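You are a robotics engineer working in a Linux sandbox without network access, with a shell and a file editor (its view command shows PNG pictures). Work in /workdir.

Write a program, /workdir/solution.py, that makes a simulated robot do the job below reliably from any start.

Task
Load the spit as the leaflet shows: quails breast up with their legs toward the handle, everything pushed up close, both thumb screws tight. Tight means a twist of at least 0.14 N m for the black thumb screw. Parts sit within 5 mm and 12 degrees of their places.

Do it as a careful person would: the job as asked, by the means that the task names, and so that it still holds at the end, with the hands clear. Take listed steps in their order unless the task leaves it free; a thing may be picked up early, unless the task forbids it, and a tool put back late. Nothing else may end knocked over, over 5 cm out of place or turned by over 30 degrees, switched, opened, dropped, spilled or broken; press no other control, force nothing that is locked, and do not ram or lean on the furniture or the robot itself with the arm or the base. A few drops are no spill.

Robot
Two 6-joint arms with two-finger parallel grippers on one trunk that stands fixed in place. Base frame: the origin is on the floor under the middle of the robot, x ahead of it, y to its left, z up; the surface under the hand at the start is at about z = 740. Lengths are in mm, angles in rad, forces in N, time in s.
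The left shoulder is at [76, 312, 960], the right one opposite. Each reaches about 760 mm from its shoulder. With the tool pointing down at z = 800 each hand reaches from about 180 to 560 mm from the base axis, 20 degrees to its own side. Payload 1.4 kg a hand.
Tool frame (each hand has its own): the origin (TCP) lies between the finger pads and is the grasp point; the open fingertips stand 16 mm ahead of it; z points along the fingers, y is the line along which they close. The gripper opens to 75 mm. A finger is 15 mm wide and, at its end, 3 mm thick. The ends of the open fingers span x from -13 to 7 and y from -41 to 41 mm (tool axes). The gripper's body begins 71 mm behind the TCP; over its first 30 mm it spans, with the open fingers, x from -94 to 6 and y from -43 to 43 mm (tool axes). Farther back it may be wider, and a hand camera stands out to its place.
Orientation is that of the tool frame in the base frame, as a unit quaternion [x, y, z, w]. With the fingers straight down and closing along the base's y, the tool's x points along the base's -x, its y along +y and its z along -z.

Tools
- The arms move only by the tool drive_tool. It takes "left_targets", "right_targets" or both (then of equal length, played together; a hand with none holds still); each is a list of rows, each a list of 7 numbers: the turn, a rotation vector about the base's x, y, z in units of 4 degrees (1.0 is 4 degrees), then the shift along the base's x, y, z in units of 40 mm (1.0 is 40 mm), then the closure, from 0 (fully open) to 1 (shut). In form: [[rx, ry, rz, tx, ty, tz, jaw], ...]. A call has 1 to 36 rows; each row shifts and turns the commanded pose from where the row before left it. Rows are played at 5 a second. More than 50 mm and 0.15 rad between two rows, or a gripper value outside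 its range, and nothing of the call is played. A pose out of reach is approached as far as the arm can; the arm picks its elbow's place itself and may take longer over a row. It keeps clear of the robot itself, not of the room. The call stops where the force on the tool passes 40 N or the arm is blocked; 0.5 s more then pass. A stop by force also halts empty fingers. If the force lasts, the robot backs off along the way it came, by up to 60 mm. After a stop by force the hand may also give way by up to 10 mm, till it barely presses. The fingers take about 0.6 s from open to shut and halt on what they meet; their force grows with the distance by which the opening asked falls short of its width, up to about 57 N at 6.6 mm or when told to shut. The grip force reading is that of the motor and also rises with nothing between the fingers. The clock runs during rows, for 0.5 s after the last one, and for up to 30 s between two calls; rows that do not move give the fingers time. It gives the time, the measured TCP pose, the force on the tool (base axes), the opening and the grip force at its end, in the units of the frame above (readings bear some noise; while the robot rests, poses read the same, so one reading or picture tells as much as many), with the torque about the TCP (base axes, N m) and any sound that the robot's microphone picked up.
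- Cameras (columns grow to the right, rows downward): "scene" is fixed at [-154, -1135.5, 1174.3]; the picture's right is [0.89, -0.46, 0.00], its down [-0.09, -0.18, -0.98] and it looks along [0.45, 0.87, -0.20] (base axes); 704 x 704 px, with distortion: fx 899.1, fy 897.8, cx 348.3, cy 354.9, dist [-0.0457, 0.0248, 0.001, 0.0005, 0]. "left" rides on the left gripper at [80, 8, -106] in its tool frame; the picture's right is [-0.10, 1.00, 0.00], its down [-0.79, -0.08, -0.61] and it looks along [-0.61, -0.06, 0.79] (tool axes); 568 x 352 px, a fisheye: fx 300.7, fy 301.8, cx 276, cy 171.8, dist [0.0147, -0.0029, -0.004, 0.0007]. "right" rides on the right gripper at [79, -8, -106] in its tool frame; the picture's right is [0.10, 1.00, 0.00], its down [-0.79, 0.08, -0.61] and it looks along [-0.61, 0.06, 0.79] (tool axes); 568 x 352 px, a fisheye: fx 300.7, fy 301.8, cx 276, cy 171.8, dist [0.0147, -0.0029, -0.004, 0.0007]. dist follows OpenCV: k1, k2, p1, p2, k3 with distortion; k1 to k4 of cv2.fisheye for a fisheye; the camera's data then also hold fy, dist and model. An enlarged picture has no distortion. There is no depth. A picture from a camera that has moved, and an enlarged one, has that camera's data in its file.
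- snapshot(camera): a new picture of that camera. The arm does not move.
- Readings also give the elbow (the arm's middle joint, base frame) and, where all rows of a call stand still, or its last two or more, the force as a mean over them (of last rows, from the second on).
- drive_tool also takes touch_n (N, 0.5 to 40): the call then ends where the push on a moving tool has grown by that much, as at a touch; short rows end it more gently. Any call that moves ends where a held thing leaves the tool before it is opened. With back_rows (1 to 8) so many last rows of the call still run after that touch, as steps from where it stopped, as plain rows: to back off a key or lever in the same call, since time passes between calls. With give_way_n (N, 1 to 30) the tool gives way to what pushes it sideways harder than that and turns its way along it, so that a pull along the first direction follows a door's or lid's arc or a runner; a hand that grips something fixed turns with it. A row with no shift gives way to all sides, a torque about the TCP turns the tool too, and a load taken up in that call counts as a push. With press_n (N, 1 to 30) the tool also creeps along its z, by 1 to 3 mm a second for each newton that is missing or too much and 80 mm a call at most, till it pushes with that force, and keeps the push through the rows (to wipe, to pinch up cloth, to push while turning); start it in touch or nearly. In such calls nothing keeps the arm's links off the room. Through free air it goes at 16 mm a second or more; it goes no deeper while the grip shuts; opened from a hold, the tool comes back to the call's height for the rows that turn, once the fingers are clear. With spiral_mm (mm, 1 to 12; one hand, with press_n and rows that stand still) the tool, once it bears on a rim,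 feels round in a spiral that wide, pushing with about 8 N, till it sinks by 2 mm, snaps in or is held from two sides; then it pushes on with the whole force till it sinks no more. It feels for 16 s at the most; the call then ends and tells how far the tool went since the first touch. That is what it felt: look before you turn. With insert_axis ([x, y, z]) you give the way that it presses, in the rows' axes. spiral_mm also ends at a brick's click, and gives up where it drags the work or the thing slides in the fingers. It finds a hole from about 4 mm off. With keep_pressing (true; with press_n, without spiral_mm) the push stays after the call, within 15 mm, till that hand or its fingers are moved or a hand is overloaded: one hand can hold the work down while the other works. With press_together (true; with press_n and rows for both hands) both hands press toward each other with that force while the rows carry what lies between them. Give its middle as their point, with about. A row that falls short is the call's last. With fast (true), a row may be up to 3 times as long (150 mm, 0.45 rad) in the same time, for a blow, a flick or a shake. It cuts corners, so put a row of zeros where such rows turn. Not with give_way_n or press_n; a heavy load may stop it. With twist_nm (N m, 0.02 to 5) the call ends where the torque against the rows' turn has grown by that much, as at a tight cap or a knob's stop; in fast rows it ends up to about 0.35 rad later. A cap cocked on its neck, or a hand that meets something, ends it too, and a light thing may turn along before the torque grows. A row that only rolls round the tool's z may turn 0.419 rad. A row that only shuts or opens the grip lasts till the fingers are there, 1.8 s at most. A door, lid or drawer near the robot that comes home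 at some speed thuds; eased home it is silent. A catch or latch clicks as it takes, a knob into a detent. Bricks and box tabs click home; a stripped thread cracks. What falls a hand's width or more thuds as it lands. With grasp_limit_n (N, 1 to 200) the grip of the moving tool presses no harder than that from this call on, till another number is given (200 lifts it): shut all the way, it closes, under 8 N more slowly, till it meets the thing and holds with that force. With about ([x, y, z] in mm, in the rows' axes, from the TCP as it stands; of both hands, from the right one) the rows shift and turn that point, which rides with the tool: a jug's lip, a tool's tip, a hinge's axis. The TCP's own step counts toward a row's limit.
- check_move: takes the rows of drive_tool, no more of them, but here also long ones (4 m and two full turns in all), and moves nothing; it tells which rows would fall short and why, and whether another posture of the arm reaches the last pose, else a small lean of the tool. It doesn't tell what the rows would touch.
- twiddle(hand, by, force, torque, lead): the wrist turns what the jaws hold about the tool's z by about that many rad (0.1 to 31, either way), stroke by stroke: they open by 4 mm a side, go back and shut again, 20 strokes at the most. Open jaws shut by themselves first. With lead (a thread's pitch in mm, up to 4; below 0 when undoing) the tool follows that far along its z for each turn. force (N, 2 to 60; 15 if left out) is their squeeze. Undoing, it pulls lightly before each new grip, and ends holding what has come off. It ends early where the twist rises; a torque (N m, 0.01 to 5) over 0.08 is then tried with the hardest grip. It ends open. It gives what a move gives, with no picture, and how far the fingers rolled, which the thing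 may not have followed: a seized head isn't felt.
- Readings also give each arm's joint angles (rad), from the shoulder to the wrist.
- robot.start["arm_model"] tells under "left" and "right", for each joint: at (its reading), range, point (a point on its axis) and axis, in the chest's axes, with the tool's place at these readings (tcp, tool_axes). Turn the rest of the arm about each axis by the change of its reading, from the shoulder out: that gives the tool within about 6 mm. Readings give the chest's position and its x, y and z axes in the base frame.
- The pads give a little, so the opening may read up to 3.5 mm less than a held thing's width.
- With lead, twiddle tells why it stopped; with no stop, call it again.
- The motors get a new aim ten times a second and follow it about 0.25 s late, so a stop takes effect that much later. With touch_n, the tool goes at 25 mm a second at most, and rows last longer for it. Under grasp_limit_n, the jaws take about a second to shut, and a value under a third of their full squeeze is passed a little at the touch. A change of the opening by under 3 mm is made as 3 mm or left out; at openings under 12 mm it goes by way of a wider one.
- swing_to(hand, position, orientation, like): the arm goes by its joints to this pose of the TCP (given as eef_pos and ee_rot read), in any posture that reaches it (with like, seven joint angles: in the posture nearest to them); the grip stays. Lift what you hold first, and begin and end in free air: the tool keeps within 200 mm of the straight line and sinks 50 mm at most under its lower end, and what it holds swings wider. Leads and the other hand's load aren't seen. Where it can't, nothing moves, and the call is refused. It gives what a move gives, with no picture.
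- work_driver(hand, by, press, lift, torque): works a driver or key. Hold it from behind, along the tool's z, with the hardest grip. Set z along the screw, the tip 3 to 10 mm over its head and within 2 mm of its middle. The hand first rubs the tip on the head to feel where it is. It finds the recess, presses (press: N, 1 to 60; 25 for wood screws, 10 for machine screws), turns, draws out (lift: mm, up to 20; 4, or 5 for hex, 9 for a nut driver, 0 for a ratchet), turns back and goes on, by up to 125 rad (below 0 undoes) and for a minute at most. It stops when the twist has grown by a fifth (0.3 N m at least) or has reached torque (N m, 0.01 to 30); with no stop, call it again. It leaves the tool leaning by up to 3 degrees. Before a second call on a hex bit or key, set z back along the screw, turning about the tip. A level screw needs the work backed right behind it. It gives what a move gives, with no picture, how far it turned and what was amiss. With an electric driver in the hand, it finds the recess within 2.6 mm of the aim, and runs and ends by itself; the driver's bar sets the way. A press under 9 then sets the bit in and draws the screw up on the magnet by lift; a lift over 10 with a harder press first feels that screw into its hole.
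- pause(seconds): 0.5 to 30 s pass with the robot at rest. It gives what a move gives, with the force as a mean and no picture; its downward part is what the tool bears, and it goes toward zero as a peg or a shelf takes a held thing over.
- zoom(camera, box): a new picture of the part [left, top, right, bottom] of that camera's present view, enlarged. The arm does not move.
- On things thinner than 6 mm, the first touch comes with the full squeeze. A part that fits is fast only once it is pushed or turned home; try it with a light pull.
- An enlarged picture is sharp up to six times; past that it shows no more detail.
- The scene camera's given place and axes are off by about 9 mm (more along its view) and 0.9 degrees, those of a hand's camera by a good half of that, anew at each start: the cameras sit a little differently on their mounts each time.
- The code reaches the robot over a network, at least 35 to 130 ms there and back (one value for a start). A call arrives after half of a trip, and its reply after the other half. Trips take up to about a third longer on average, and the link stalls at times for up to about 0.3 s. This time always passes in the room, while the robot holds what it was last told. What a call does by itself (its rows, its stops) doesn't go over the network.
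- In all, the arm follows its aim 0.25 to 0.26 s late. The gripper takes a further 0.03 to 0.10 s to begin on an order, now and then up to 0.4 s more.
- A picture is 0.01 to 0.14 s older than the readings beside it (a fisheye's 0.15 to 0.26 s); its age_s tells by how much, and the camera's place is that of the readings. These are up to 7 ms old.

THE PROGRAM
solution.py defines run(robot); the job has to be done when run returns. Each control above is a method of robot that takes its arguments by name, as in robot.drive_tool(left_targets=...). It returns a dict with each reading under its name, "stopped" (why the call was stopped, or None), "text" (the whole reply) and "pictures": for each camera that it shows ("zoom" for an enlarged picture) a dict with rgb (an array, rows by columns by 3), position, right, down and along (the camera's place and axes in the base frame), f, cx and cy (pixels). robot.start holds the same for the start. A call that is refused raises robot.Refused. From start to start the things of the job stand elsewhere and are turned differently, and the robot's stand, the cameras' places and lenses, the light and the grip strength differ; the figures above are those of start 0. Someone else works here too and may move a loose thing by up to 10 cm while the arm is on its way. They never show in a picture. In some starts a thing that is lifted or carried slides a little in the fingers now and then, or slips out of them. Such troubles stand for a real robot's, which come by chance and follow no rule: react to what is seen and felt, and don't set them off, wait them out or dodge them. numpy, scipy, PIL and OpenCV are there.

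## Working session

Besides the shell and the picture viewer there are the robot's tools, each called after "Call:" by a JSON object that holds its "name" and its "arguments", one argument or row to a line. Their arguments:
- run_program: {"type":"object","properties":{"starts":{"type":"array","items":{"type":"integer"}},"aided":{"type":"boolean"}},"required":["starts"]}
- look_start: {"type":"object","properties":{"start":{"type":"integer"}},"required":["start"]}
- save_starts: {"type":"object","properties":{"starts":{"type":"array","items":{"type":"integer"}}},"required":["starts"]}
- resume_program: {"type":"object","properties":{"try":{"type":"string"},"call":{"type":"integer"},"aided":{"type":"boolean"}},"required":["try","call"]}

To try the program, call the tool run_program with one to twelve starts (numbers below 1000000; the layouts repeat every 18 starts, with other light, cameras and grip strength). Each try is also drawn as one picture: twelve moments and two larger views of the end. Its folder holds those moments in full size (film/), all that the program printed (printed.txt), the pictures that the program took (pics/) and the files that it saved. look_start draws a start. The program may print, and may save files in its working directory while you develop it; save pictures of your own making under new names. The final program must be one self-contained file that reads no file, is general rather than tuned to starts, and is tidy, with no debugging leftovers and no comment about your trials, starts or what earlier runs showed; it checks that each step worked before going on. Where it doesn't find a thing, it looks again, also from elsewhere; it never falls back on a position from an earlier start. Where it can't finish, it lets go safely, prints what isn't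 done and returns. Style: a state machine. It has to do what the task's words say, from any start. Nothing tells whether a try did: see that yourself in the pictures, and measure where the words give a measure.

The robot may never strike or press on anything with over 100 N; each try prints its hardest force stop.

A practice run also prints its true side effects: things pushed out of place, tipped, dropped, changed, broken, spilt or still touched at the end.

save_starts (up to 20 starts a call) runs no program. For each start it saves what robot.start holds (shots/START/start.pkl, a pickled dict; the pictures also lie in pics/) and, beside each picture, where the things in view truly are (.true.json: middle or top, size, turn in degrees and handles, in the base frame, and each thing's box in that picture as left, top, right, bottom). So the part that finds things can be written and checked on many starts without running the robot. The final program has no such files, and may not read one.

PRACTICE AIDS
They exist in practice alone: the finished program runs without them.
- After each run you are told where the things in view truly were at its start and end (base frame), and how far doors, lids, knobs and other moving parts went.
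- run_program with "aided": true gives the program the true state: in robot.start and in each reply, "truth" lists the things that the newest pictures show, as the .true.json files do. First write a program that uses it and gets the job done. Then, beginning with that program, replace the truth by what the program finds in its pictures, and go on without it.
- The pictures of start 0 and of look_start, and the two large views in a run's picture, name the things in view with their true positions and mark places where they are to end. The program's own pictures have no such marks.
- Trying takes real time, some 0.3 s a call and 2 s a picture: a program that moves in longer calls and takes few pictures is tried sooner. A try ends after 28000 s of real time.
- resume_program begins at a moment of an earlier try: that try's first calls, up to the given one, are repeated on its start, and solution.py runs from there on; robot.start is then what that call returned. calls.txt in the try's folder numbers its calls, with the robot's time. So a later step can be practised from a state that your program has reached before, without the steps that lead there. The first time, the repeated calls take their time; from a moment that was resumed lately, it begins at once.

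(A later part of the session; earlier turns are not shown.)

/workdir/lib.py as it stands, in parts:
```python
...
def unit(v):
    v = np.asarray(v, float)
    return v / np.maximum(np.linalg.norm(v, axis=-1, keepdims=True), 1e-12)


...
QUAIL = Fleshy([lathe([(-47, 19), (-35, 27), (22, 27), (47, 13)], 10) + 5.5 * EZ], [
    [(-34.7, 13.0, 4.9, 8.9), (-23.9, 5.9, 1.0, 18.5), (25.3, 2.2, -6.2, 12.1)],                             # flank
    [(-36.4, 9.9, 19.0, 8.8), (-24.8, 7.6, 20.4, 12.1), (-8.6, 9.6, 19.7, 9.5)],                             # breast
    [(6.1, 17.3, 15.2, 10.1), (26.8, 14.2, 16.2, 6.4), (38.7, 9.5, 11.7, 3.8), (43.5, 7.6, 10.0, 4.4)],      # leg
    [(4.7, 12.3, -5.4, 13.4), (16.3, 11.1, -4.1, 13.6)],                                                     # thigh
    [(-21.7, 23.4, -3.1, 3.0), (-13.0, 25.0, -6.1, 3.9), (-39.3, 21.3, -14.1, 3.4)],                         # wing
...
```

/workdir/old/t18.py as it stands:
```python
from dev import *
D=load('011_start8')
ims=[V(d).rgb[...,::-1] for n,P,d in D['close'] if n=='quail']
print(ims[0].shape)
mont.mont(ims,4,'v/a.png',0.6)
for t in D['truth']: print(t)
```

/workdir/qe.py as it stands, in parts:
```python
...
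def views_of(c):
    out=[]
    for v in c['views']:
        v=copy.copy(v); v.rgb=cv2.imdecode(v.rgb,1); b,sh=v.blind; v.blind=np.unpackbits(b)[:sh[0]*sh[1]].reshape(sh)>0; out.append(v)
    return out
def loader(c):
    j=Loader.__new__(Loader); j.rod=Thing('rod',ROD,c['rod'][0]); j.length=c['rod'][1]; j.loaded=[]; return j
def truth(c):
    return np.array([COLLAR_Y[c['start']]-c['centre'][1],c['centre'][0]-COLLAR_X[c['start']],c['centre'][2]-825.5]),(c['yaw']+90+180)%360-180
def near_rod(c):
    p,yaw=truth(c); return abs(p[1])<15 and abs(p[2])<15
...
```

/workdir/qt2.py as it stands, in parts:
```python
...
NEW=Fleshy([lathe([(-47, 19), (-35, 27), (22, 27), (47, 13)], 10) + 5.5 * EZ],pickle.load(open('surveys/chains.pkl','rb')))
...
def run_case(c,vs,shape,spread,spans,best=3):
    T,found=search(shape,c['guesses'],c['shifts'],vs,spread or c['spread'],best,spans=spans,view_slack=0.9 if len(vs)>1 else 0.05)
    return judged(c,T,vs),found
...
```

```bash
cd /workdir && cat t15.py t17.py; echo ------; cat t19.py; echo -----; cat t23.py; echo ----; cat mock.py; cat e.py; cat build.sh
```

```text
from layouts import *
import lib
print(gravity_load(np.array([.3,.8,.9,1.,1.2,.3]),1).round(2).tolist(),gravity_load(np.array([.3,0,1.9,1.,1.2,.3]),-1).round(2).tolist())
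k=np.r_[[57.3]*9,[1]*3,[57.3]*3,[1]*4]; A_=[]
for s in map(int,sys.argv[1:]):
    D=load_state(f'surveys/{s}.pkl'); shots=D['shots']; arms=list(dict.fromkeys(x[0] for x in shots))
    for a in arms: a.set_calibration(np.zeros(19))
    for a,m,p,v in shots: v.T=a.tool_at(a.joints_for(m,p))@a.mount
    t0=time.time(); gap,n=calibrate(arms,shots)
    print(s,n.sum(),'gap',gap[:,:3].std(0)*573,gap[:,3:].std(0)*10,'%.0fs'%(time.time()-t0))
    for i,g in enumerate(gap):
        if norm(g[3:])>.9 or norm(g[:3])>deg(.25): print('  ',i,shots[i][0].name,n[i],g[:3]*57.3,g[3:],np.round(shots[i][1],2).tolist())
    for a in arms: print('   ',np.round((a.calibration*k),2).tolist())
# link offsets: which go with the joint offsets?
from layouts import *
import lib,inspect
NAMES=['rad','acr','L1','L2','L3','P3','L4','P4']
use=np.array([float(n in os.environ.get('U',' '.join(NAMES)).split()) for n in NAMES])
CALIBRATION_SPREAD=np.r_[lib.CALIBRATION_SPREAD,20*np.maximum(use,1e-3)]
CALIBRATION_SPREAD[15:17]=float(os.environ.get('B',20))
def tool_at(self,q):
    T,p,ax=chain(q,self.side); e=self.calibration[19:]; out=unit(p[1]-p[0]); l3=unit(p[4]-p[3]); sw=ax[4]*self.side; z=T[:3,2]
    return self.base@shifted(T,e@np.array([out,ax[1],unit(p[2]-p[1]),unit(p[3]-p[2]),l3,sw,z*0,np.cross(z,sw)]))
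Arm.tool_at=tool_at
src=inspect.getsource(lib.calibrate).replace("        points -= (point_inverse","        global COV; COV=np.linalg.inv(block_diag(cam_matrix, np.diag(prior)) + tie.T @ (tie_weight[:, None] * tie))[cams*6:,cams*6:]\n        points -= (point_inverse").replace("np.repeat([0.06, 0.02, 0.008, 0.003, 0.0015], 4)","[.008]*2+[.003]*3+[.0015]*3").replace("feature_tracks(views)","TR")
exec(src)
k=np.r_[[57.3]*9,[1]*3,[57.3]*3,[1]*4,[1]*8]; sel=np.r_[0:6,9:12,15:27]
if __name__=='__main__':
  for s in map(int,sys.argv[1:]):
    D=load_state(f'surveys/{s}.pkl'); shots=D['shots']; arms=list(dict.fromkeys(x[0] for x in shots))
    TR=pickle.load(open(f'surveys/tracks{s}.pkl','rb'))
    for a in arms: a.calibration=np.r_[a.calibration,np.zeros(8)]
    gap,n=calibrate(arms,shots); sd=np.sqrt(np.diag(COV))
    print(s,'gap',gap[:,:3].std(0)*573,gap[:,3:].std(0)*10,n.sum())
    for i,a in enumerate(arms): v=(a.calibration*k); print('   ',v[:6],v[9:12],v[15:19],v[19:])
  v=sd[:27]*k; print('sd ',v[:6],v[9:12],v[15:19],v[19:],NAMES)
------
from t18 import *
s,a,b=map(int,sys.argv[1:4]); d=lagdata(os.environ.get('R','045'),s)
for i in np.flatnonzero((d['call']>=a)&(d['call']<=b)):
    sd=d['side'][i]; e=difference(forward(d['q'][i],sd),forward(d['goal'][i],sd))
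    f=lambda v:' '.join('%4.0f'%x for x in v*1e3)
    print('%4d %s n%2d %-18s step'%(d['call'][i],'LR'[int(sd<0)],d['n'][i],d['who'][i][:18]),f(d['motors'][i]-d['before'][i]),'| lead',f(d['aim'][i]-d['motors'][i]-d['strain'][i]),'| err',f(d['q'][i]-d['goal'][i]),'| g1 %.1f q2 %.2f'%(d['g'][i,1],d['q'][i,2]),e[3:])
-----
from t22 import *
import lib
def fit3(rs,mode,cap=.14,show=0):
    sd=rs[0]['side']; Q=np.array([r['motors'] for r in rs]); play=np.array([r['play'] for r in rs]); P=np.array([r['true']['centre'] for r in rs],float)
    Gl=np.array([gravity_load(q+rs[0]['cal'][:6],sd) for q in Q]); g=inverse(rs[0]['grasp'])[:3,3]
    def Jv(Q):
        R0,X0=vfk(Q,sd); J=np.zeros((len(Q),6,6))
        for j in range(6):
            R,X=vfk(Q+1e-5*np.eye(6)[j],sd); S=R@R0.transpose(0,2,1); J[:,:3,j]=np.c_[S[:,2,1],S[:,0,2],S[:,1,0]]/1e-5; J[:,3:,j]=(X-X0)/1e-5
        return J
    def solve(J,c,p):
        if 'damp' in mode:
            J=J*np.r_[[1000]*3,1,1,1][:,None]; return (J.transpose(0,2,1)@np.linalg.solve(J@J.transpose(0,2,1)+p[20]**2*np.eye(6),np.tile(np.r_[0,0,0,c],(len(J),1))[...,None]))[...,0]
        return np.linalg.inv(J)[:,:,3:]@c
    def capped(dq,p):
        size=np.abs(dq).max(1) if 'inf' in mode else norm(dq); return dq*np.minimum(1,p[16]/np.maximum(size,1e-9))[:,None]
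    def m(p):
        c=p[6:9]; rest=deg(p[:6])+play*p[15]+deg(np.r_[0,p[12],p[13],p[14],p[14],0])*Gl
        at=Q+rest if 'off' in mode else Q
        dq=capped(solve(Jv(at),c,p),p)
        for it in range(4 if 'impl' in mode or 'mid' in mode else 0): dq=capped(solve(Jv(at+dq*(.5 if 'mid' in mode else 1)),c,p),p)
        R,X=vfk(Q+rest+dq,sd); return X+R@p[9:12]+(p[17:20] if 'base' in mode else 0)
    p0=np.r_[np.degrees(rs[0]['cal'][:6]),-20,-3,5,g,.07,.045,.5,1,cap,0,0,0,20]; sp=np.r_[[2]*6,30,30,30,3,3,3,.03,.03,.2,.3,1,10,10,10,50]
    o=least_squares(lambda p:np.r_[(m(p)-P).ravel(),(p-p0)/sp*.5],p0,loss='soft_l1',max_nfev=15,x_scale=sp)
    return o.x,m(o.x)-P,p0,Q
if __name__=='__main__':
  rs=sets[5,-1]
  for mode in('inf','inf off','inf mid','inf impl','two impl','inf mid off','inf impl off','inf damp','two damp'):
    x,res,p0,Q=fit3(rs,mode); print('%-14s'%mode,'rms',res.std(0),'off',x[:6],'c',x[6:9],'dg',x[9:12]-p0[9:12],x[12:],flush=True)
  x,res,p0,Q=fit3(rs,'inf')
  for i in np.argsort(Q[:,0])[::3]: print(Q[i],rs[i]['true']['centre'],res[i])
----
from layouts import *
import lib,traceback
G=lib.__dict__
G['FRICTION_LAG']*=0; G['BACKLASH']*=0; G['GIVE']*=0
start=pickle.load(open('shots/0/start.pkl','rb'))
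class R:
    Refused=type('Refused',(Exception,),{})
    def __init__(s): s.start=start; s.calls=0; s.rows=0; s.pics=0
JOB=[None]; VERB=os.environ.get('V')
def out(*a):
    if VERB: print(*a,flush=True)
def callers(): return [f.name for f in traceback.extract_stack()]
def drive(rows_of,**o):
    for arm,rows in rows_of.items():
        arm.robot.calls+=(len(rows)+35)//36; arm.robot.rows+=len(rows)
        was=arm.motors; arm.motors=arm.aim-arm.strain; arm.stopped=None
        arm.width=max(arm.opening,arm.held.hw if arm.held else 0)
        if arm.opening==0 and not arm.held:
            f=sys._getframe()
            while f:
                if f.f_code.co_name in('take','tighten') and 'use' not in callers():
                    arm.width=f.f_locals['option'].width-1
                    if 'thing' in f.f_locals: f.f_locals['thing'].hw=arm.width
                f=f.f_back
        if 'twist_nm' in o:
            arm.turns=getattr(arm,'turns',0)+sum(abs(r[2]) for r in rows)*deg(4)
            if arm.turns>37: arm.stopped='twist'; arm.motors=was
G['drive']=drive
def aims(s,path,load=None): return list(path)
Arm.aims_along=aims; Arm.learn_lag=lambda s,b:0; Arm.rest=lambda s:0
def zoom(s,p=None,size=0):
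    s.robot.pics+=1; v=View(s.wide_picture,s.tool@s.mount); return v
Arm.zoom=Arm.snapshot=zoom
G['locate']=lambda name,guesses,*a:(guesses[0],.9)
Loader.rod_error=lambda *a:np.zeros(3)
slide=Arm.slide
def slide2(arm,start,d,dist,limit,*a,**k):
    who=sys._getframe(1); j=JOB[0]
    if who.f_code.co_name in('push_home','spike','carry','stab'):
        s=who.f_locals['s'] if who.f_code.co_name=='push_home' else j.station(start@inverse(arm.grasp)); dist=min(dist,s-j.step.seat)
    if who.f_code.co_name=='put_down': dist=7
    if who.f_code.co_name=='drag': dist=6
    if who.f_code.co_name=='insert': dist=2+LEAD_IN
    return slide(arm,start,d,dist,limit,*a,**k)
Arm.slide=slide2
ms=Screwer.measure_screw
def ms2(j,s,f):
    r=ms(j,s,f)
    for a in j.arms: a.turns=0
    return r
Screwer.measure_screw=ms2
route=World.route; STAT=[]
def route2(w,arm,goal):
    t0=time.time(); p=route(w,arm,goal); dt=time.time()-t0
    ends=min(w.arm_gap(arm,arm.q),w.arm_gap(arm,goal)); g=min(w.arm_gap(arm,q) for q in p[::2]+[goal]); STAT.append((dt,len(p)))
    if g<min(ends,6)-2.5 or dt>4 or len(p)>80: print('   route gap %.1f ends %.1f rows %d %.1fs'%(g,ends,len(p),dt),callers()[-6:-2])
    return p
World.route=route2
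tr=Job.transfer
def tr2(j,t,m):
    a=t.place[:2].copy(); t0=time.time(); tr(j,t,m); print('   transfer',t.name,a,'->',t.place[:2],sys._getframe(1).f_code.co_name,'%.0fs'%(time.time()-t0),flush=True)
Job.transfer=tr2
dr=Hands.drag
def dr2(j,*a): print('   DRAG'); dr(j,*a)
Hands.drag=dr2
lf=Hands.lift
def lf2(j,arm,t,o):
    c=grip_cost(j.world,arm,t.T,o,(t,))
    if c>2.8: print('   lift cost %.1f'%c,t.name,arm.name,sys._getframe(1).f_code.co_name)
    lf(j,arm,t,o)
Hands.lift=lf2
bs=Screwer.best_swing
def bs2(j,*a):
    r=bs(j,*a); print('   swing',r[0].name,'tilt %.2f'%(2*r[1].cost),'%.2f'%(r[2]-r[3])); return r
Screwer.best_swing=bs2
def mock(s):
    j0=layout(s); rb=R(); job=JOB[0]=Job(rb); job.world,job.rod,job.length=j0.world,j0.rod,448.
    for a in job.arms: a.motors=a.aim=SURVEY_JOINTS[-1].copy(); a.command=forward(a.aim,a.side)
    state='clear'; T0=time.time(); seq=[]; STAT.clear()
    print('== layout',s,job.rod.place,flush=True)
    while state and state not in('recover','give_up'):
        out(state,job.step.name if job.step else 'screw'); seq.append(state)
        try: state=job.enter(state)
        except Exception: traceback.print_exc(limit=-4); break
    print('   end',state,len(job.loaded),len(job.screws),'changes',seq.count('change_hands'),'calls',rb.calls,'rows',rb.rows,'pics',rb.pics,'cpu %.0f'%(time.time()-T0),'routes %d %.0fs'%(len(STAT),sum(x[0] for x in STAT)),flush=True)
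    return job
if __name__=='__main__':
    for s in map(int,sys.argv[1:]): mock(s)
import glob
def files(): return sorted(glob.glob('/workdir/src/*.py'))
def sub(a,b,path=None,all=False):
    hits=[f for f in ([path] if path else files()) if a in open(f).read()]
    assert len(hits)==1 or (all and hits),(hits,a[:70])
    for f in hits:
        s=open(f).read(); assert all or s.count(a)==1,('many',a[:70]); open(f,'w').write(s.replace(a,b))
def cut(a,b,new):
    """replace from a up to (not including) b"""
    hits=[f for f in files() if a in open(f).read()]; assert len(hits)==1,(hits,a[:70])
    s=open(hits[0]).read(); assert s.count(a)==1,('many',a); i=s.index(a); j=s.index(b,i+1) if b else len(s); open(hits[0],'w').write(s[:i]+new+s[j:])
#!/bin/bash
# lib.py = library + development helpers; solution.py = that + an experiment file
cd /workdir; cat src/[a-z]_*.py exp_common.py > lib.py; cat lib.py $1 > solution.py; python3 -m py_compile solution.py
```

```bash
cd /workdir && cat qb.py qe.py qt2.py; ls surveys; ls runs | tail -40
```

```text
from dev import *
import re
COLLAR_X={0:540,1:490,2:590,3:540,4:490,5:540,6:490,7:540,8:540,9:540,10:540,11:540,12:640,13:590,14:590,15:490,16:540,17:590}
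COLLAR_Y={0:340,1:240,2:290,3:240,4:390,5:240,6:290,7:340,8:340,9:140,10:240,11:290,12:340,13:340,14:240,15:340,16:290,17:190}
def rod_of(run):
    for f in [run]+[r for r in sorted(os.listdir('runs'))[::-1] if r.split('_')[-1]==run.split('_')[-1] and r<run]:
        try: L=open(f'runs/{f}/log.txt').read().splitlines()
        except: continue
        for l in L:
            if ' CHECK ' in l:
                w=l.split(); c=int(w[w.index('call')+1]); t=float(w[-1])
                for g in glob.glob('/workdir/state/%.1f_*.pkl'%t)+glob.glob('/workdir/old/state043/%.1f_*.pkl'%t):
                    try: k,(j,s)=load_state(g)
                    except Exception as e: continue
                    if k==c and j.rod is not None and not j.views: return j.rod.T,j.length
if __name__=='__main__':
    cases=[]
    for run in sorted(os.listdir('runs')):
        fs=sorted(glob.glob(f'runs/{run}/f*_qu.pkl'))
        if not fs: continue
        rod=rod_of(run); print(run,len(fs),rod is not None)
        for f in fs:
            if 'fit_at_spot' in f: continue
            try: D=fitcase(f)
            except Exception as e: print(f,repr(e)); continue
            m=re.match(r'TRUE \[(.*)\] y(-?\d+) t(-?\d+)',D['truth'])
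            if not m: continue
            for v in D['views']: v.rgb=cv2.imencode('.png',v.rgb)[1]; v.blind=(np.packbits(v.blind),v.blind.shape)
            D.update(file=f,run=run,start=int(run.split('start')[1])%18,rod=rod,centre=np.array(eval(m[1]),float),yaw=float(m[2]),tilt=float(m[3]),who=os.path.basename(f)[6:-7]); cases.append(D)
    save('surveys/quails.pkl',cases); print(len(cases),collections.Counter(c['who'] for c in cases))
from qb import *
import lib
CASES=load_state('surveys/quails.pkl')
def views_of(c):
    out=[]
    for v in c['views']:
        v=copy.copy(v); v.rgb=cv2.imdecode(v.rgb,1); b,sh=v.blind; v.blind=np.unpackbits(b)[:sh[0]*sh[1]].reshape(sh)>0; out.append(v)
    return out
def loader(c):
    j=Loader.__new__(Loader); j.rod=Thing('rod',ROD,c['rod'][0]); j.length=c['rod'][1]; j.loaded=[]; return j
def truth(c):
    return np.array([COLLAR_Y[c['start']]-c['centre'][1],c['centre'][0]-COLLAR_X[c['start']],c['centre'][2]-825.5]),(c['yaw']+90+180)%360-180
def near_rod(c):
    p,yaw=truth(c); return abs(p[1])<15 and abs(p[2])<15
def judged(c,T,vs):
    j=loader(c); p,yaw=truth(c); v=vs[-1]
    if c['who']=='check_hold':
        T=shifted(T,-j.rod_error(v,j.station(T),[Thing('',QUAIL,T)]+v.screens))
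        if p[0]<440:
            inward=np.cross(j.along,j.across_sight(v.eye)); T=shifted(T,inward*(-1.2-j.on_rod(T)[2,3])/inward[2])
    R=j.on_rod(T); y=np.degrees(np.arctan2(R[1,0],R[0,0]))
    return np.array([R[0,3]-p[0],R[1,3]-p[1],R[2,3]-p[2],y-yaw,R[1,3]-p[1]-44*np.radians(y-yaw),np.degrees(j.roll(T)),np.degrees(np.arcsin(R[2,0]))])
if __name__=='__main__':
    for i,c in enumerate(CASES):
        if near_rod(c):
            vs=views_of(c); j=loader(c); look=j.rod.T[:3,:3].T@unit(c['T'][:3,3]-vs[-1].eye)
            print(i,c['run'][1:],c['file'].split('/')[-1][1:5],c['who'][:5],len(c['guesses']),'%.2f'%c['f'],'true',*truth(c),'t',c['tilt'],'look',look*10,'err',judged(c,c['T'],vs))
from qm import *
NEW=Fleshy([lathe([(-47, 19), (-35, 27), (22, 27), (47, 13)], 10) + 5.5 * EZ],pickle.load(open('surveys/chains.pkl','rb')))
SP=(5,4,3,2.5,2,1.5,1.2); SP2=(5,5,4,4,3,3,2.5,2.5,2,2,1.5,1.2)
def run_case(c,vs,shape,spread,spans,best=3):
    T,found=search(shape,c['guesses'],c['shifts'],vs,spread or c['spread'],best,spans=spans,view_slack=0.9 if len(vs)>1 else 0.05)
    return judged(c,T,vs),found
if __name__=='__main__':
    VAR=[(QUAIL,None,SP),(NEW,None,SP),(NEW,(.1,.06,.1,4,4,3),SP),(NEW,(.1,.06,.1,4,4,3),SP2),(NEW,(.15,.1,.1,5,5,5),SP2)]
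    part=int(sys.argv[1])
    for i,c in enumerate(CASES):
        if near_rod(c) and i%2==part and not 77<i<92 and c['who']=='check_hold':
            out='%3d %s %2d '%(i,c['who'][:2],len(c['guesses'])); vs=views_of(c)
            for f in VAR:
                e,found=run_case(c,vs,*f); out+='| %.2f %5.1f %4.1f %4.1f %3.0f '%(found,e[0],e[1],e[4],e[5])
            print(out,flush=True)
0.pkl
1.pkl
10.pkl
11.pkl
12.pkl
13.pkl
14.pkl
15.pkl
16.pkl
17.pkl
2.pkl
3.pkl
4.pkl
5.pkl
6.pkl
7.pkl
8.pkl
9.pkl
chains.pkl
furniture.pkl
job0.pkl
job1.pkl
job10.pkl
job11.pkl
job12.pkl
job13.pkl
job14.pkl
job15.pkl
job16.pkl
job17.pkl
job2.pkl
job3.pkl
job4.pkl
job5.pkl
job6.pkl
job7.pkl
job8.pkl
job9.pkl
quails.pkl
seen.pkl
tracks0.pkl
tracks11.pkl
tracks12.pkl
tracks13.pkl
tracks14.pkl
tracks2.pkl
tracks3.pkl
tracks5.pkl
tracks7.pkl
tracks8.pkl
038_start2
038_start3
038_start4
038_start5
038_start6
038_start7
038_start8
039_start10
039_start11
039_start12
039_start13
039_start14
039_start15
039_start16
039_start17
039_start9
040_start7
041_start7
042_start7
043_start7
044_start0
044_start10
044_start11
044_start2
044_start3
044_start4
044_start5
044_start6
044_start7
044_start8
045_start0
045_start1
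045_start11
045_start13
045_start14
045_start17
045_start2
045_start4
045_start5
045_start7
```

```bash
cd /workdir && ls -t *.py | head -20; cat t22.py; echo ----; cat t21.py; echo ---; cat t18.py; cat layouts.py dev.py
```

```text
qt2.py
qm3.py
qm2.py
qm.py
qo.py
qt.py
qv.py
qe.py
solution.py
lib.py
qb.py
t23.py
t22.py
t21.py
t20.py
t19.py
t18.py
m2.py
exp10.py
exp_common.py
from t20 import *
def vfk(Q,sd):
    out=np.c_[np.cos(Q[:,0]),-sd*np.sin(Q[:,0]),0*Q[:,0]]; ac=np.c_[-out[:,1],out[:,0],0*Q[:,0]]
    link=lambda a:out*np.sin(a)[:,None]+EZ*np.cos(a)[:,None]
    pitch=Q[:,1:4].sum(1); p=shoulder(sd)+20*out+UPPER_ARM*link(Q[:,1])+FOREARM*link(Q[:,1]+Q[:,2]-ELBOW_BEND)+WRIST_LINK*link(pitch)
    sw=link(pitch-np.pi/2); R=np.stack([-sw,ac,link(pitch)],2)
    R=Rotation.from_rotvec(sw*sd*(Q[:,4:5]-np.pi/2)).as_matrix()@R@Rotation.from_rotvec(-sd*Q[:,5:6]*EZ).as_matrix()
    return R,p+R@WRIST_TO_TCP
def fit2(rs,mode,cap=.12):
    sd=rs[0]['side']; Q=np.array([r['motors'] for r in rs]); play=np.array([r['play'] for r in rs]); P=np.array([r['true']['centre'] for r in rs],float)
    J=np.array([jacobian(q,sd) for q in Q]); Gl=np.array([gravity_load(q+rs[0]['cal'][:6],sd) for q in Q]); g=inverse(rs[0]['grasp'])[:3,3]
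    if 'pos' in mode: M=np.linalg.pinv(J[:,3:])
    elif 'arm3' in mode: M=np.concatenate([np.linalg.inv(J[:,3:,:3]),np.zeros((len(Q),3,3))],1)
    else: M=np.linalg.inv(J)[:,:,3:]
    def m(p):
        c=p[6:9]; dq=M@c; size=np.abs(dq).max(1) if 'inf' in mode else norm(dq); k=np.minimum(1,p[16]/np.maximum(size,1e-9))[:,None]
        q=Q+deg(p[:6])+play*p[15]+deg(np.r_[0,p[12],p[13],p[14],p[14],0])*Gl
        if 'clip' in mode: q=q+np.clip(dq,-p[16],p[16])
        elif 'cart' not in mode: q=q+k*dq
        R,X=vfk(q,sd); return X+R@p[9:12]+(k*c if 'cart' in mode else 0)+(p[17:20] if 'base' in mode else 0)
    p0=np.r_[np.degrees(rs[0]['cal'][:6]),-20,-3,5,g,.07,.045,.5,1,cap,0,0,0]; sp=np.r_[[2]*6,30,30,30,3,3,3,.03,.03,.2,.3,1,10,10,10]
    o=least_squares(lambda p:np.r_[(m(p)-P).ravel(),(p-p0)/sp*.5],p0,loss='soft_l1',max_nfev=40,x_scale=sp)
    return o.x,m(o.x)-P,p0,Q
if __name__=='__main__':
  rs=sets[5,-1]
  for mode in('inf','two','inf cart','clip','inf pos','inf arm3','two arm3','inf base','inf cart base'):
    x,res,p0,Q=fit2(rs,mode); print('%-14s'%mode,'rms',res.std(0),'off',x[:6],'c',x[6:9],'dg',x[9:12]-p0[9:12],x[12:],flush=True)
----
from t20 import *
np.set_printoptions(precision=1,suppress=True,linewidth=220,formatter={'float_kind':lambda x:'%5.1f'%x})
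rs=sets[5,-1]
P=np.array([r['true']['centre'] for r in rs],float); mine=np.array([r['P'][:3,3] for r in rs]); e=mine-P
o=np.argsort([r['motors'][2] for r in rs])
for i in o[::2]:
    r=rs[i]; print('%3d'%i,' '.join('%5.2f'%x for x in r['motors']),'pitch %.2f'%r['motors'][1:4].sum(),P[i],e[i],'yaw %.1f'%((np.degrees(np.arctan2(r['P'][1,0],r['P'][0,0]))-r['true']['yaw']+180)%360-180))
for key in((5,1),(14,1)):
  rs=sets[key]; x,res,p0=fitm(rs,'shift',()); print(key)
  for i in range(0,len(rs),4): print(i,forward(rs[i]['motors'],1)[:3,:3].T@res[i],rs[i]['width'],end=' ; ')
---
from dev import *
np.set_printoptions(precision=1,suppress=True,linewidth=220,formatter=None)
def lagdata(run,s):
    R=[l.split() for l in open(f'runs/{run}_start{s}/lag.txt')]
    A=np.array([[float(x) for x in r[:47]] for r in R]); who=np.array([r[47]+'/'+r[48] for r in R])
    d=dict(call=A[:,0],side=A[:,1],load=A[:,2],held=A[:,3],n=A[:,4],who=who)
    for i,k in enumerate('before motors aim way goal q strain'.split()): d[k]=A[:,5+6*i:11+6*i]
    d['g']=np.array([gravity_load(q,sd) for q,sd in zip(d['motors'],d['side'])]); return d
if __name__=='__main__':
  for j in range(6):
    print('joint',j,'  coef mrad: 1, way, g, way|g|')
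    for s in (5,14,4,17,11,13):
        d=lagdata('045',s)
        for side in(1,-1):
            step=(d['motors']-d['before'])[:,j]; w=d['way'][:,j]; g=d['g'][:,j]
            k=(d['side']==side)&(d['load']==0)&(step*w>0.01)
            if k.sum()<20: continue
            y=(d['aim']-d['motors'])[k,j]*1e3; X=np.c_[np.ones(len(w)),w,g,w*np.abs(g)][k]
            c=np.linalg.lstsq(X,y,rcond=None)[0]; r=y-X@c
            c0=np.linalg.lstsq(X[:,:2],y,rcond=None)[0]
            print('  ',s,'LR'[side<0],k.sum(),np.round(c,1),'rms %.1f'%r.std(),'plain',np.round(c0,1),'%.1f'%(y-X[:,:2]@c0).std(),'g %.1f..%.1f'%(g[k].min(),g[k].max()))
from dev import *
import json,glob
class A:
    def __init__(s,name,side): s.name=name; s.side=side; s.base=np.eye(4); s.offsets=np.zeros(6); s.held=None; s.width=75
    reach=Arm.reach; tool_at=Arm.tool_at
def truth_of(s):
    seen={}
    return pickle.load(open(f'/workdir/surveys/seen.pkl','rb'))[s]
def job0(s): return pickle.load(open('/workdir/surveys/furniture.pkl','rb'))[s]['collar']
def layout(s,off=(0,0,0)):
    job=Loader.__new__(Loader); job.arms=[A('left',1),A('right',-1)]; W=job.world=World(); job.loaded=[]; job.length=451.
    T=truth_of(s); tr=lambda n:[t for t in T if n in t['name']]
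    def add(name,shape,t,yaw=0,loc=(0,0,0)):
        th=Thing(name,shape,flat(np.array(t['centre'])+off,deg(t['yaw']+yaw))@pose(None,loc)); W.things.append(th); return th
    add('bearing',BEARING,tr('bearing')[0])
    for t in tr('end fork'): add('end fork',END_FORK,t,0,(-17.5,0,-5))
    for t in tr('double'): add('double fork',DOUBLE_FORK,t)
    for t in tr('raw quail'): add('quail',QUAIL,t,0,(0,0,-5.5))
    for t in tr('handle'): add('handle',HANDLE,t)
    for t in tr('black'):
        J=load_state(f'/workdir/surveys/job{s}.pkl'); P=np.array(t['centre'])-job0(s)+J.rod.place; m=min(J.world.named('screw'),key=lambda k:norm(k.place-P))
        R=m.T[:3,:3] if norm(m.place-P)<50 else turn(np.pi/2*EY); W.things.append(Thing('screw',SCREW,pose(R,t['centre'])@pose(None,(-13.5,0,0))))
    qs=tr('raw quail'); add('tray',TRAY,tr('tray')[0] if tr('tray') else dict(centre=np.mean([q['centre'] for q in qs],0)-[0,0,24],yaw=np.mean([q['yaw'] for q in qs])-1)); h=add('holder',HOLDER,tr('holder')[0])
    F=pickle.load(open('/workdir/surveys/furniture.pkl','rb'))[s]; c=F['collar']+[0,0,1]; W.things.append(Thing('leaflet',LEAFLET,F['leaflet'])); W.border=F['border']
    S=flat(np.array(c)+off,deg(-90)); job.rod=Thing('rod',ROD,S); W.things+=[Thing('stand',STAND,S),job.rod]
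    return job
import os; os.environ.setdefault('OMP_NUM_THREADS','1')
from lib import *
import pickle,mont,sys,time
np.set_printoptions(precision=1,suppress=True,linewidth=220)
def V(d):
    v=View.__new__(View); v.__dict__.update(d); v._slopes={}; v.maps={}; return v
def tri(eyes,rays):
    A=np.eye(3)-rays[:,:,None]*rays[:,None,:]
    p=np.linalg.solve(A.sum(0),(A@eyes[...,None]).sum(0))[:,0]
    return p,norm((A@(p-eyes)[...,None])[...,0])
def load(run): return pickle.load(open(f'/workdir/runs/{run}/out.pkl','rb'))
def ip(u): return tuple(int(round(x)) for x in u)
class Fake: pass
def arms_of(D):
    rb=Fake(); rb.start=D['start']; arms=[Arm(rb,'left',1),Arm(rb,'right',-1)]
    for a in arms: a.calibration=D['cal'][a.name]
    return arms
def draw(v,items,scale=1):
    im=cv2.resize(v.rgb[...,::-1],None,fx=scale,fy=scale,interpolation=cv2.INTER_CUBIC)
    for shape,T in items:
        p,u,n=edges_in_view(shape,T,v)
        for a in u: cv2.circle(im,ip((a+.5)*scale*8-4),8,(0,0,255),-1,cv2.LINE_AA,3)
    return im
def flat(p,yaw): return pose(turn([0,0,yaw]),p)
def yawof(T): return np.degrees(np.arctan2(T[1,0],T[0,0]))
def fit_each(shape,T,vs,spread):
    """fit per view shifts by moving each camera sideways"""
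    out=[]
    for v in vs:
        Ti,f=fit(shape,T,[v],[1e-3]*3+[6,6,6],spans=(6,6,4,2.5,1.5,1,.8),view_slack=.01)
        d=Ti[:3,3]-T[:3,3]; ray=unit(T[:3,3]-v.eye); out.append(((d-ray*(d@ray)),d@ray,f))
    return out
def edge_score(shape,T,vs):
    tot=0;n=0
    for v in vs:
        Ti,_=fit(shape,T,[v],[.01]*3+[2,2,2],spans=(1.5,.8,.6),view_slack=.01)
        p,u,nn=edges_in_view(shape,Ti,v); s=v.scale(T[:3,3]); o,c=edge_offsets(v,u,nn,1.0*s)
        tot+=(c*np.exp(-(o/s/.35)**2)).sum(); n+=len(o)
    return tot/n
def tune(make,p,sets,step=.5,rounds=2):
    p=dict(p); sc=lambda p:np.mean([edge_score(make(**p),T,vs) for T,vs in sets]); best=sc(p)
    for r in range(rounds):
        for k in p:
            for s in (step,-step):
                while True:
                    q=dict(p); q[k]+=s; v=sc(q)
                    if v<=best: break
                    p,best=q,v
        print(round(best,3),p,flush=True); step/=2
    return p

import glob
def fitcase(path):
    D=load_state(path); folder=os.path.dirname(path)
    pics=sorted(glob.glob(folder+'/pics/*.png'),key=lambda f:int(os.path.basename(f).split('_')[0])); pics=[f for f in pics if not os.path.basename(f).startswith('000')]
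    calls=[int(l.split()[0]) for l in open(folder+'/calls.txt') if 'zoom' in l or 'snapshot' in l]; m=dict(zip(calls[::-1],pics[::-1]))
    for v in D['views']:
        v.rgb=cv2.imread(m[v.call])[...,::-1].copy(); v.blind=np.unpackbits(v.blind)[:v.rgb.shape[0]*v.rgb.shape[1]].reshape(v.rgb.shape[:2])>0
    return D
def job_at(t):
    f=min(glob.glob('/workdir/state/*.pkl')+glob.glob('/workdir/old/state043/*.pkl'),key=lambda f:abs(float(os.path.basename(f).split('_')[0])-t)); return load_state(f)[1][0]
def jobs(run):
    out={}
    for l in open(f'/workdir/runs/{run}/log.txt'):
        if ' CHECK ' in l:
            w=l.split(); c=int(w[w.index('call')+1]); t=float(w[-1])
            for f in glob.glob('/workdir/state/%.1f_*.pkl'%t):
                k,(j,s)=load_state(f)
                if k==c: out[c]=(j,s)
    return out
```

```bash
cd /workdir && cat > qt3.py <<'EOF'
from qt2 import *
if __name__=='__main__':
    VAR=[(QUAIL,(.15,.1,.1,5,5,5),SP2),(NEW,(.15,.1,.1,5,5,5),SP2)]
    part=int(sys.argv[1])
    for i,c in enumerate(CASES):
        if near_rod(c) and i%2==part and not 77<i<92 and c['who']=='check_hold':
            out='%3d %s %2d '%(i,c['who'][:2],len(c['guesses'])); vs=views_of(c); j=loader(c); look=j.rod.T[:3,:3].T@unit(c['T'][:3,3]-vs[-1].eye)
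            for f in VAR:
                t0=time.time(); e,found=run_case(c,vs,*f); out+='| %.2f %5.1f %4.1f %4.1f %3.0f %.1fs'%(found,e[0],e[1],e[4],e[5],time.time()-t0)
            print(out,np.round(look,1),'s %.0f'%truth(c)[0][0],flush=True)
EOF
(timeout 400 python3 qt3.py 0 > /tmp/q0.txt &  timeout 400 python3 qt3.py 1 > /tmp/q1.txt; wait); sort -n /tmp/q0.txt /tmp/q1.txt
```

```text
  3 ch 45 | 0.56   0.6 -0.1  0.2   1 0.4s| 0.66   0.0 -0.2  0.2   0 0.3s [ 0.4  0.  -0.9] s 505
  4 ch  5 | 0.55   5.8 -0.1 -0.2   1 0.2s| 0.63   4.6 -0.2 -0.3   1 0.2s [ 0.6  0.  -0.8] s 411
  7 ch  5 | 0.60   2.7 -0.6 -0.2  -1 0.2s| 0.49   2.9  0.7 -0.5   0 0.2s [ 0.8  0.3 -0.5] s 411
  8 ch  5 | 0.53   3.0  0.8  7.1  -1 0.2s| 0.48   2.7 -1.1 -0.5  -1 0.2s [ 0.8  0.3 -0.5] s 131
  9 ch  5 | 0.47  -1.2 -0.6 -1.0   1 0.2s| 0.45  -1.0  1.2  6.4   2 0.2s [ 0.8  0.3 -0.5] s 93
 14 ch 45 | 0.66   1.7  0.7  1.0   0 0.3s| 0.71   2.1  0.8  0.8   0 0.4s [ 0.6  0.  -0.8] s 501
 15 ch  5 | 0.58   2.2  0.5  0.3   0 0.2s| 0.61   2.1  0.3  0.5  -1 0.2s [ 0.7  0.  -0.8] s 373
 19 ch  5 | 0.73   2.9  0.5  0.4   1 0.2s| 0.76   3.0  0.6  0.5   1 0.2s [ 0.4  0.  -0.9] s 501
 20 ch 25 | 0.46  -4.0 -1.9 -2.7  -4 0.3s| 0.45  -5.5 -2.3 -4.1  -6 0.3s [ 0.3  0.  -1. ] s 380
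 22 ch 25 | 0.43  -2.5  3.2  5.8   1 0.3s| 0.44   2.2  0.1 -0.2   1 0.3s [ 0.8  0.2 -0.6] s 380
 23 ch 25 | 0.37 -14.3  3.4 -2.2  -7 0.3s| 0.34 -13.3  6.3  3.5  20 0.3s [ 0.8  0.2 -0.6] s 153
 29 ch  5 | 0.71   3.9  0.5  0.7   3 0.2s| 0.70   4.0  0.5  0.6   2 0.2s [ 0.3  0.1 -0.9] s 498
 30 ch  5 | 0.71   5.4 -0.6 -0.3   1 0.2s| 0.72   3.9 -0.5 -0.3   2 0.2s [ 0.3  0.1 -0.9] s 373
 32 ch  5 | 0.56   3.6  0.1  0.0   0 0.2s| 0.57   3.2  0.2 -0.2   2 0.2s [ 0.8  0.2 -0.6] s 372
 33 ch 25 | 0.33 -18.0 -0.4 -9.4 -21 0.4s| 0.32 -12.2 -0.7 -8.3   2 0.3s [ 0.8  0.2 -0.5] s 154
 37 ch  5 | 0.62   2.8 -0.0 -0.3   0 0.2s| 0.63   3.3 -0.0 -0.1  -1 0.2s [ 0.6 -0.  -0.8] s 104
 62 ch  5 | 0.58   1.2 -0.4 -0.8  -0 0.2s| 0.67   1.7 -0.5 -0.8  -1 0.2s [ 0.6  0.  -0.8] s 502
 63 ch  5 | 0.65   3.8 -0.5 -0.9  -0 0.2s| 0.70   2.4 -0.6 -0.9  -1 0.3s [ 0.6  0.  -0.8] s 398
 65 ch 25 | 0.60   2.6 -1.4 -1.0   3 0.2s| 0.50   3.5 -0.8 -0.9   3 0.3s [ 0.8  0.4 -0.5] s 398
 66 ch  5 | 0.55   1.6  1.4  1.2   4 0.2s| 0.49   2.2  1.5  1.6   2 0.2s [ 0.8  0.4 -0.5] s 133
 72 ch 45 | 0.62   1.0 -0.9 -1.3   0 0.3s| 0.61   1.4  0.1 -0.0  -0 0.3s [ 0.6  0.  -0.8] s 499
 73 ch  5 | 0.65   3.7 -0.8 -0.9   0 0.2s| 0.67   2.5 -0.9 -1.0   0 0.2s [ 0.6  0.  -0.8] s 384
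 75 ch  5 | 0.63  -1.9 -0.4 -2.1  -4 0.2s| 0.64  -2.8  0.0 -1.0  -2 0.2s [-0.9  0.  -0.4] s 385
 76 ch  5 | 0.48  -3.0  0.1 -0.3  -1 0.2s| 0.51  -3.5 -0.1 -2.3  -3 0.2s [-0.9  0.  -0.4] s 246
 95 ch 45 | 0.61   2.6  0.8  0.4   2 0.3s| 0.59   2.5  1.1  1.2   2 0.3s [ 0.6  0.2 -0.8] s 500
 96 ch 45 | 0.62   1.9  2.2  2.6   4 0.3s| 0.59   1.9  2.2  2.8   2 0.3s [ 0.6  0.2 -0.8] s 505
 97 ch  5 | 0.57   2.5  0.7  0.4   6 0.2s| 0.65   3.0  0.5  0.5   4 0.2s [ 0.5  0.2 -0.8] s 305
 99 ch 25 | 0.46   2.0 -0.3 -0.1   2 0.2s| 0.32  -3.9 -1.4 -6.6  19 0.2s [-0.8  0.5 -0.5] s 305
100 ch  5 | 0.58   1.1 -0.3 -0.2  -2 0.2s| 0.51   1.6  0.4  1.2  -2 0.2s [-0.8  0.4 -0.4] s 132
106 ch  5 | 0.55   3.6  1.2  1.1   0 0.2s| 0.61   3.6  1.5  1.7   0 0.2s [ 0.6  0.2 -0.8] s 503
107 ch  5 | 0.60   2.8  0.0 -0.2   2 0.2s| 0.61   2.7  0.0  0.1   2 0.2s [ 0.6  0.3 -0.8] s 292
109 ch  5 | 0.64   2.0  0.6  0.9   3 0.2s| 0.76   2.1  0.0  1.4   1 0.2s [ 0.2  0.5 -0.8] s 291
110 ch 25 | 0.65   1.1  0.8  0.4   5 0.3s| 0.72   1.2  0.0  1.2   2 0.3s [ 0.3  0.5 -0.8] s 244
112 ch 25 | 0.64   1.9 -0.8 -1.7   3 0.2s| 0.61   2.0 -0.1 -1.0   7 0.3s [-0.5  0.5 -0.7] s 241
113 ch 25 | 0.37   7.4  7.2 14.4  19 0.2s| 0.45   6.2  6.4 13.4  16 0.3s [-0.5  0.4 -0.7] s 242
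```

```bash
cd /workdir && grep -h " took " runs/04[345]_*/log.txt | sed 's/.*took [a-z]* //' | awk '{if($2=="fork"){print $1"_"$2, $3}else{print $1,$2}}' | sort | awk '{a[$1]=a[$1]" "$2} END{for(k in a) print k,a[k]}'; grep -h "on rod" runs/045_*/log.txt | cut -c1-150 | awk '{print}' | head -70
```

```text
quail  46.8 47.8 49.0 52.4 52.5 52.6 53.7 53.8 54.0 54.0 54.2 54.4 54.4 54.6 54.6 54.7 54.7 54.9 55.1 55.4 55.4 55.4 55.8 56.1 56.2 56.4 56.4 56.6 56.6 56.8
bearing  23.3 23.5 23.5 23.6 23.6 23.7 23.7 23.7 23.7 23.8 23.8 23.8 23.8 23.8 23.8 23.8 23.8 23.9 23.9 26.7 30.8
double_fork  13.1 13.3 13.3 13.3 13.3 13.3 13.3 13.3 13.4 13.4 13.5 13.6 13.8 18.2 2.4 2.5 27.4
screw  23.4 23.5 23.5 23.8 23.9 24.0 24.3
handle  21.8 25.8 25.9 26.1 26.2
end_fork  2.8 21.4 21.4 21.4 21.4 21.4 21.4 21.5 21.6 21.6 21.6 21.6 21.6 21.8 21.8 21.9 27.5 27.6
 194   on rod bearing [12.0 -0.1 -0.1] x[-57.3 1.4 -0.3] z[-0.3 1.1 57.3] roll 1 TRUE [540, 328, 819] y-91 t0
 261   on rod bearing [13.0 -0.0 -0.1] x[-57.3 0.1 0.0] z[0.0 1.1 57.3] roll 1 TRUE [540, 328, 819] y-90 t0
 261   on rod end fork [35.8 -0.0 -0.1] x[57.3 -0.1 -0.1] z[0.1 0.2 57.3] roll -0 TRUE [540, 287, 824] y-90 t0
 330   on rod end fork [384.4 -0.0 -0.1] x[-57.3 0.2 -0.1] z[-0.1 -0.6 57.3] roll -1 TRUE [540, -26, 824] y90 t0
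 390   on rod handle [429.7 -0.1 -0.0] x[57.3 -0.6 0.1] z[-0.1 -0.8 57.3] roll 1 TRUE [539, -90, 819] y-91 t0
 404   on rod handle [430.2 0.0 -0.0] x[57.3 -0.6 0.1] z[-0.1 -0.3 57.3] roll 0 TRUE [539, -90, 819] y-91 t0
 418   on rod handle [430.0 0.3 -0.0] x[57.3 -0.4 -0.1] z[0.1 0.1 57.3] roll -0 TRUE [539, -90, 819] y-91 t0
 432   on rod handle [430.4 0.2 -0.0] x[57.3 -0.6 0.0] z[-0.0 -0.1 57.3] roll 0 TRUE [539, -90, 819] y-91 t0
 446   on rod handle [429.6 -0.1 -0.1] x[57.3 -0.6 0.1] z[-0.1 -0.7 57.3] roll 1 TRUE [539, -90, 819] y-91 t0
 249   on rod bearing [12.8 0.1 0.2] x[-57.3 0.0 0.2] z[0.2 -1.0 57.3] roll -1 TRUE [541, 278, 819] y90 t0
 337   on rod bearing [10.1 0.0 0.0] x[-57.3 0.0 -0.1] z[-0.1 0.3 57.3] roll 0 TRUE [541, 278, 819] y90 t0
 337   on rod end fork [36.3 -0.1 -0.1] x[57.3 0.1 0.6] z[-0.6 -0.9 57.3] roll 1 TRUE [540, 237, 824] y-90 t0
 357   on rod bearing [12.5 0.0 0.1] x[-57.3 0.5 -0.0] z[-0.0 -0.5 57.3] roll -1 TRUE [540, 278, 819] y90 t0
 357   on rod end fork [35.8 0.1 -0.1] x[57.3 -0.6 -0.0] z[0.0 0.3 57.3] roll -0 TRUE [540, 237, 824] y-90 t0
 414   on rod quail [397.9 -0.2 -0.9] x[57.3 0.2 0.0] z[-0.0 0.0 57.3] roll -0 TRUE [540, -109, 824] y-90 t0
 464   on rod end fork [33.4 -0.0 0.0] x[57.3 0.8 -0.1] z[0.2 -0.9 57.3] roll 1 TRUE [540, 237, 824] y-90 t0
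 464   on rod quail [93.2 -1.9 -1.1] x[57.3 -0.9 -0.2] z[0.2 -0.5 57.3] roll 0 TRUE [538, 197, 824] y-90 t0
 547   on rod quail [93.0 -2.1 -0.9] x[57.3 -0.7 0.2] z[-0.2 0.0 57.3] roll -0 TRUE [539, 197, 824] y-90 t0
 547   on rod double fork [147.6 -0.2 -0.1] x[57.2 -2.5 0.1] z[-0.1 -0.0 57.3] roll 0 TRUE [540, 143, 819] y-91 t0
 605   on rod quail [386.6 0.8 -1.6] x[57.3 0.5 -0.5] z[0.5 -0.2 57.3] roll 0 TRUE [541, -95, 824] y-90 t0
 657   on rod double fork [144.5 -0.1 -0.1] x[56.9 -6.7 -0.2] z[0.0 -1.6 57.3] roll 2 TRUE [540, 143, 819] y-97 t0
 657   on rod quail [216.2 7.7 -1.2] x[57.2 2.3 0.6] z[-1.3 16.9 54.7] roll -17 TRUE [550, 72, 824] y-90 t7
 686   on rod double fork [145.8 0.1 0.0] x[57.0 -6.2 -0.2] z[0.1 -1.1 57.3] roll 1 TRUE [540, 143, 819] y-97 t0
 686   on rod quail [218.8 4.2 -1.5] x[57.3 -1.0 0.2] z[0.2 22.2 52.8] roll -23 TRUE [547, 70, 824] y-95 t5
 720   on rod double fork [145.8 -0.0 -0.0] x[57.0 -6.1 0.2] z[-0.2 -0.3 57.3] roll 0 TRUE [540, 142, 819] y-97 t1
 720   on rod quail [213.1 8.3 -1.6] x[57.0 -5.5 0.3] z[2.0 23.5 52.2] roll -24 TRUE [550, 76, 824] y-90 t1
 750   on rod double fork [146.0 0.1 -0.0] x[56.9 -6.6 -0.2] z[0.2 -0.7 57.3] roll 1 TRUE [540, 143, 819] y-97 t0
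 750   on rod quail [216.8 5.0 -1.8] x[57.3 -1.7 0.4] z[0.2 20.0 53.7] roll -20 TRUE [548, 74, 824] y-93 t0
 786   on rod double fork [146.0 -0.0 -0.0] x[57.0 -6.0 0.1] z[-0.2 -0.2 57.3] roll 0 TRUE [540, 142, 820] y-97 t1
 786   on rod quail [215.3 6.8 -1.7] x[57.3 0.5 -0.1] z[-0.0 18.5 54.2] roll -19 TRUE [550, 75, 824] y-90 t3
 822   on rod double fork [146.2 0.1 0.0] x[57.0 -6.1 0.4] z[-0.3 0.3 57.3] roll -0 TRUE [540, 142, 820] y-97 t2
 822   on rod quail [214.3 6.0 -1.8] x[57.3 -1.0 0.1] z[0.3 20.6 53.5] roll -21 TRUE [549, 76, 824] y-92 t0
 857   on rod double fork [146.1 -0.0 0.0] x[57.0 -5.3 0.6] z[-0.4 1.8 57.3] roll -2 TRUE [540, 142, 820] y-98 t4
 857   on rod quail [211.1 9.0 -1.6] x[57.2 -4.1 -0.2] z[2.0 24.6 51.7] roll -25 TRUE [550, 79, 824] y-90 t0
 235   on rod bearing [9.3 0.1 -0.1] x[57.3 -2.0 0.2] z[-0.2 0.2 57.3] roll -0 TRUE [590, 328, 819] y88 t0
 497   on rod bearing [4.6 -0.0 -0.0] x[-57.2 -2.6 0.0] z[0.0 0.2 57.3] roll 0 TRUE [590, 169, 819] y-90 t0
 615   on rod bearing [13.3 0.1 -0.0] x[-57.3 1.8 -0.2] z[-0.2 0.6 57.3] roll 1 TRUE [590, 178, 819] y-90 t0
 615   on rod end fork [35.6 0.0 -0.1] x[57.3 -1.3 -0.2] z[0.1 -1.3 57.3] roll 1 TRUE [589, 137, 824] y-91 t0
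 686   on rod quail [306.5 -0.1 -1.6] x[57.3 0.4 0.1] z[-0.1 -0.5 57.3] roll 1 TRUE [590, -115, 824] y-89 t0
 732   on rod end fork [36.5 0.1 -0.0] x[57.3 -1.2 -0.1] z[0.0 -0.8 57.3] roll 1 TRUE [591, 137, 824] y-90 t0
 732   on rod quail [94.2 1.0 -1.6] x[57.3 -0.9 0.1] z[-0.1 0.3 57.3] roll -0 TRUE [591, 97, 824] y-91 t0
 813   on rod quail [94.9 1.4 -1.5] x[57.3 -0.8 0.1] z[-0.1 -0.3 57.3] roll 0 TRUE [592, 97, 824] y-91 t0
 813   on rod double fork [147.1 0.0 -0.1] x[57.3 -1.7 -0.1] z[0.1 -0.1 57.3] roll 0 TRUE [590, 43, 819] y-91 t0
 869   on rod quail [293.1 0.0 -1.5] x[57.3 0.2 -0.0] z[0.0 -0.2 57.3] roll 0 TRUE [590, -102, 824] y-90 t0
 902   on rod double fork [149.8 -0.1 -0.2] x[57.3 -2.0 0.0] z[0.0 0.9 57.3] roll -1 TRUE [590, 43, 819] y-91 t0
 902   on rod quail [242.6 2.1 -1.9] x[57.3 -2.2 -0.0] z[0.0 -0.1 57.3] roll 0 TRUE [592, -51, 824] y-92 t0
 249   on rod bearing [11.7 -0.0 -0.2] x[57.3 0.0 0.4] z[-0.4 0.0 57.3] roll -0 TRUE [490, 378, 819] y-90 t0
 337   on rod bearing [11.5 -0.1 -0.2] x[57.3 -0.0 0.3] z[-0.3 -0.3 57.3] roll 0 TRUE [490, 378, 819] y-90 t0
 337   on rod end fork [33.9 0.0 -0.2] x[57.3 0.2 -0.3] z[0.3 0.8 57.3] roll -1 TRUE [491, 337, 824] y-90 t0
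 417   on rod end fork [382.0 -0.2 -0.2] x[-57.3 -0.2 -0.3] z[-0.3 -1.0 57.3] roll -1 TRUE [490, 23, 824] y90 t0
 474   on rod handle [429.4 0.2 0.1] x[57.3 -1.4 -0.5] z[0.5 0.2 57.3] roll -0 TRUE [489, -40, 819] y-91 t1
 481   on rod end fork [373.4 -0.0 0.0] x[-57.3 -1.0 0.1] z[0.1 -2.0 57.3] roll -2 TRUE [490, 39, 824] y90 t0
 481   on rod handle [429.8 0.3 0.1] x[57.3 -1.4 -0.3] z[0.3 0.1 57.3] roll -0 TRUE [489, -40, 819] y-91 t1
 499   on rod end fork [368.0 0.1 -0.1] x[-57.3 0.0 -0.1] z[-0.1 -1.9 57.3] roll -2 TRUE [490, 39, 824] y89 t0
 499   on rod handle [429.0 0.3 -0.0] x[57.3 -1.8 -0.1] z[0.1 -0.2 57.3] roll 0 TRUE [489, -40, 819] y-91 t1
 521   on rod end fork [368.0 0.1 -0.0] x[-57.3 0.6 -0.4] z[-0.4 -1.4 57.3] roll -1 TRUE [490, 39, 824] y89 t0
 521   on rod handle [429.3 0.3 0.1] x[57.3 -0.3 -0.2] z[0.2 0.4 57.3] roll -0 TRUE [489, -40, 819] y-90 t1
```

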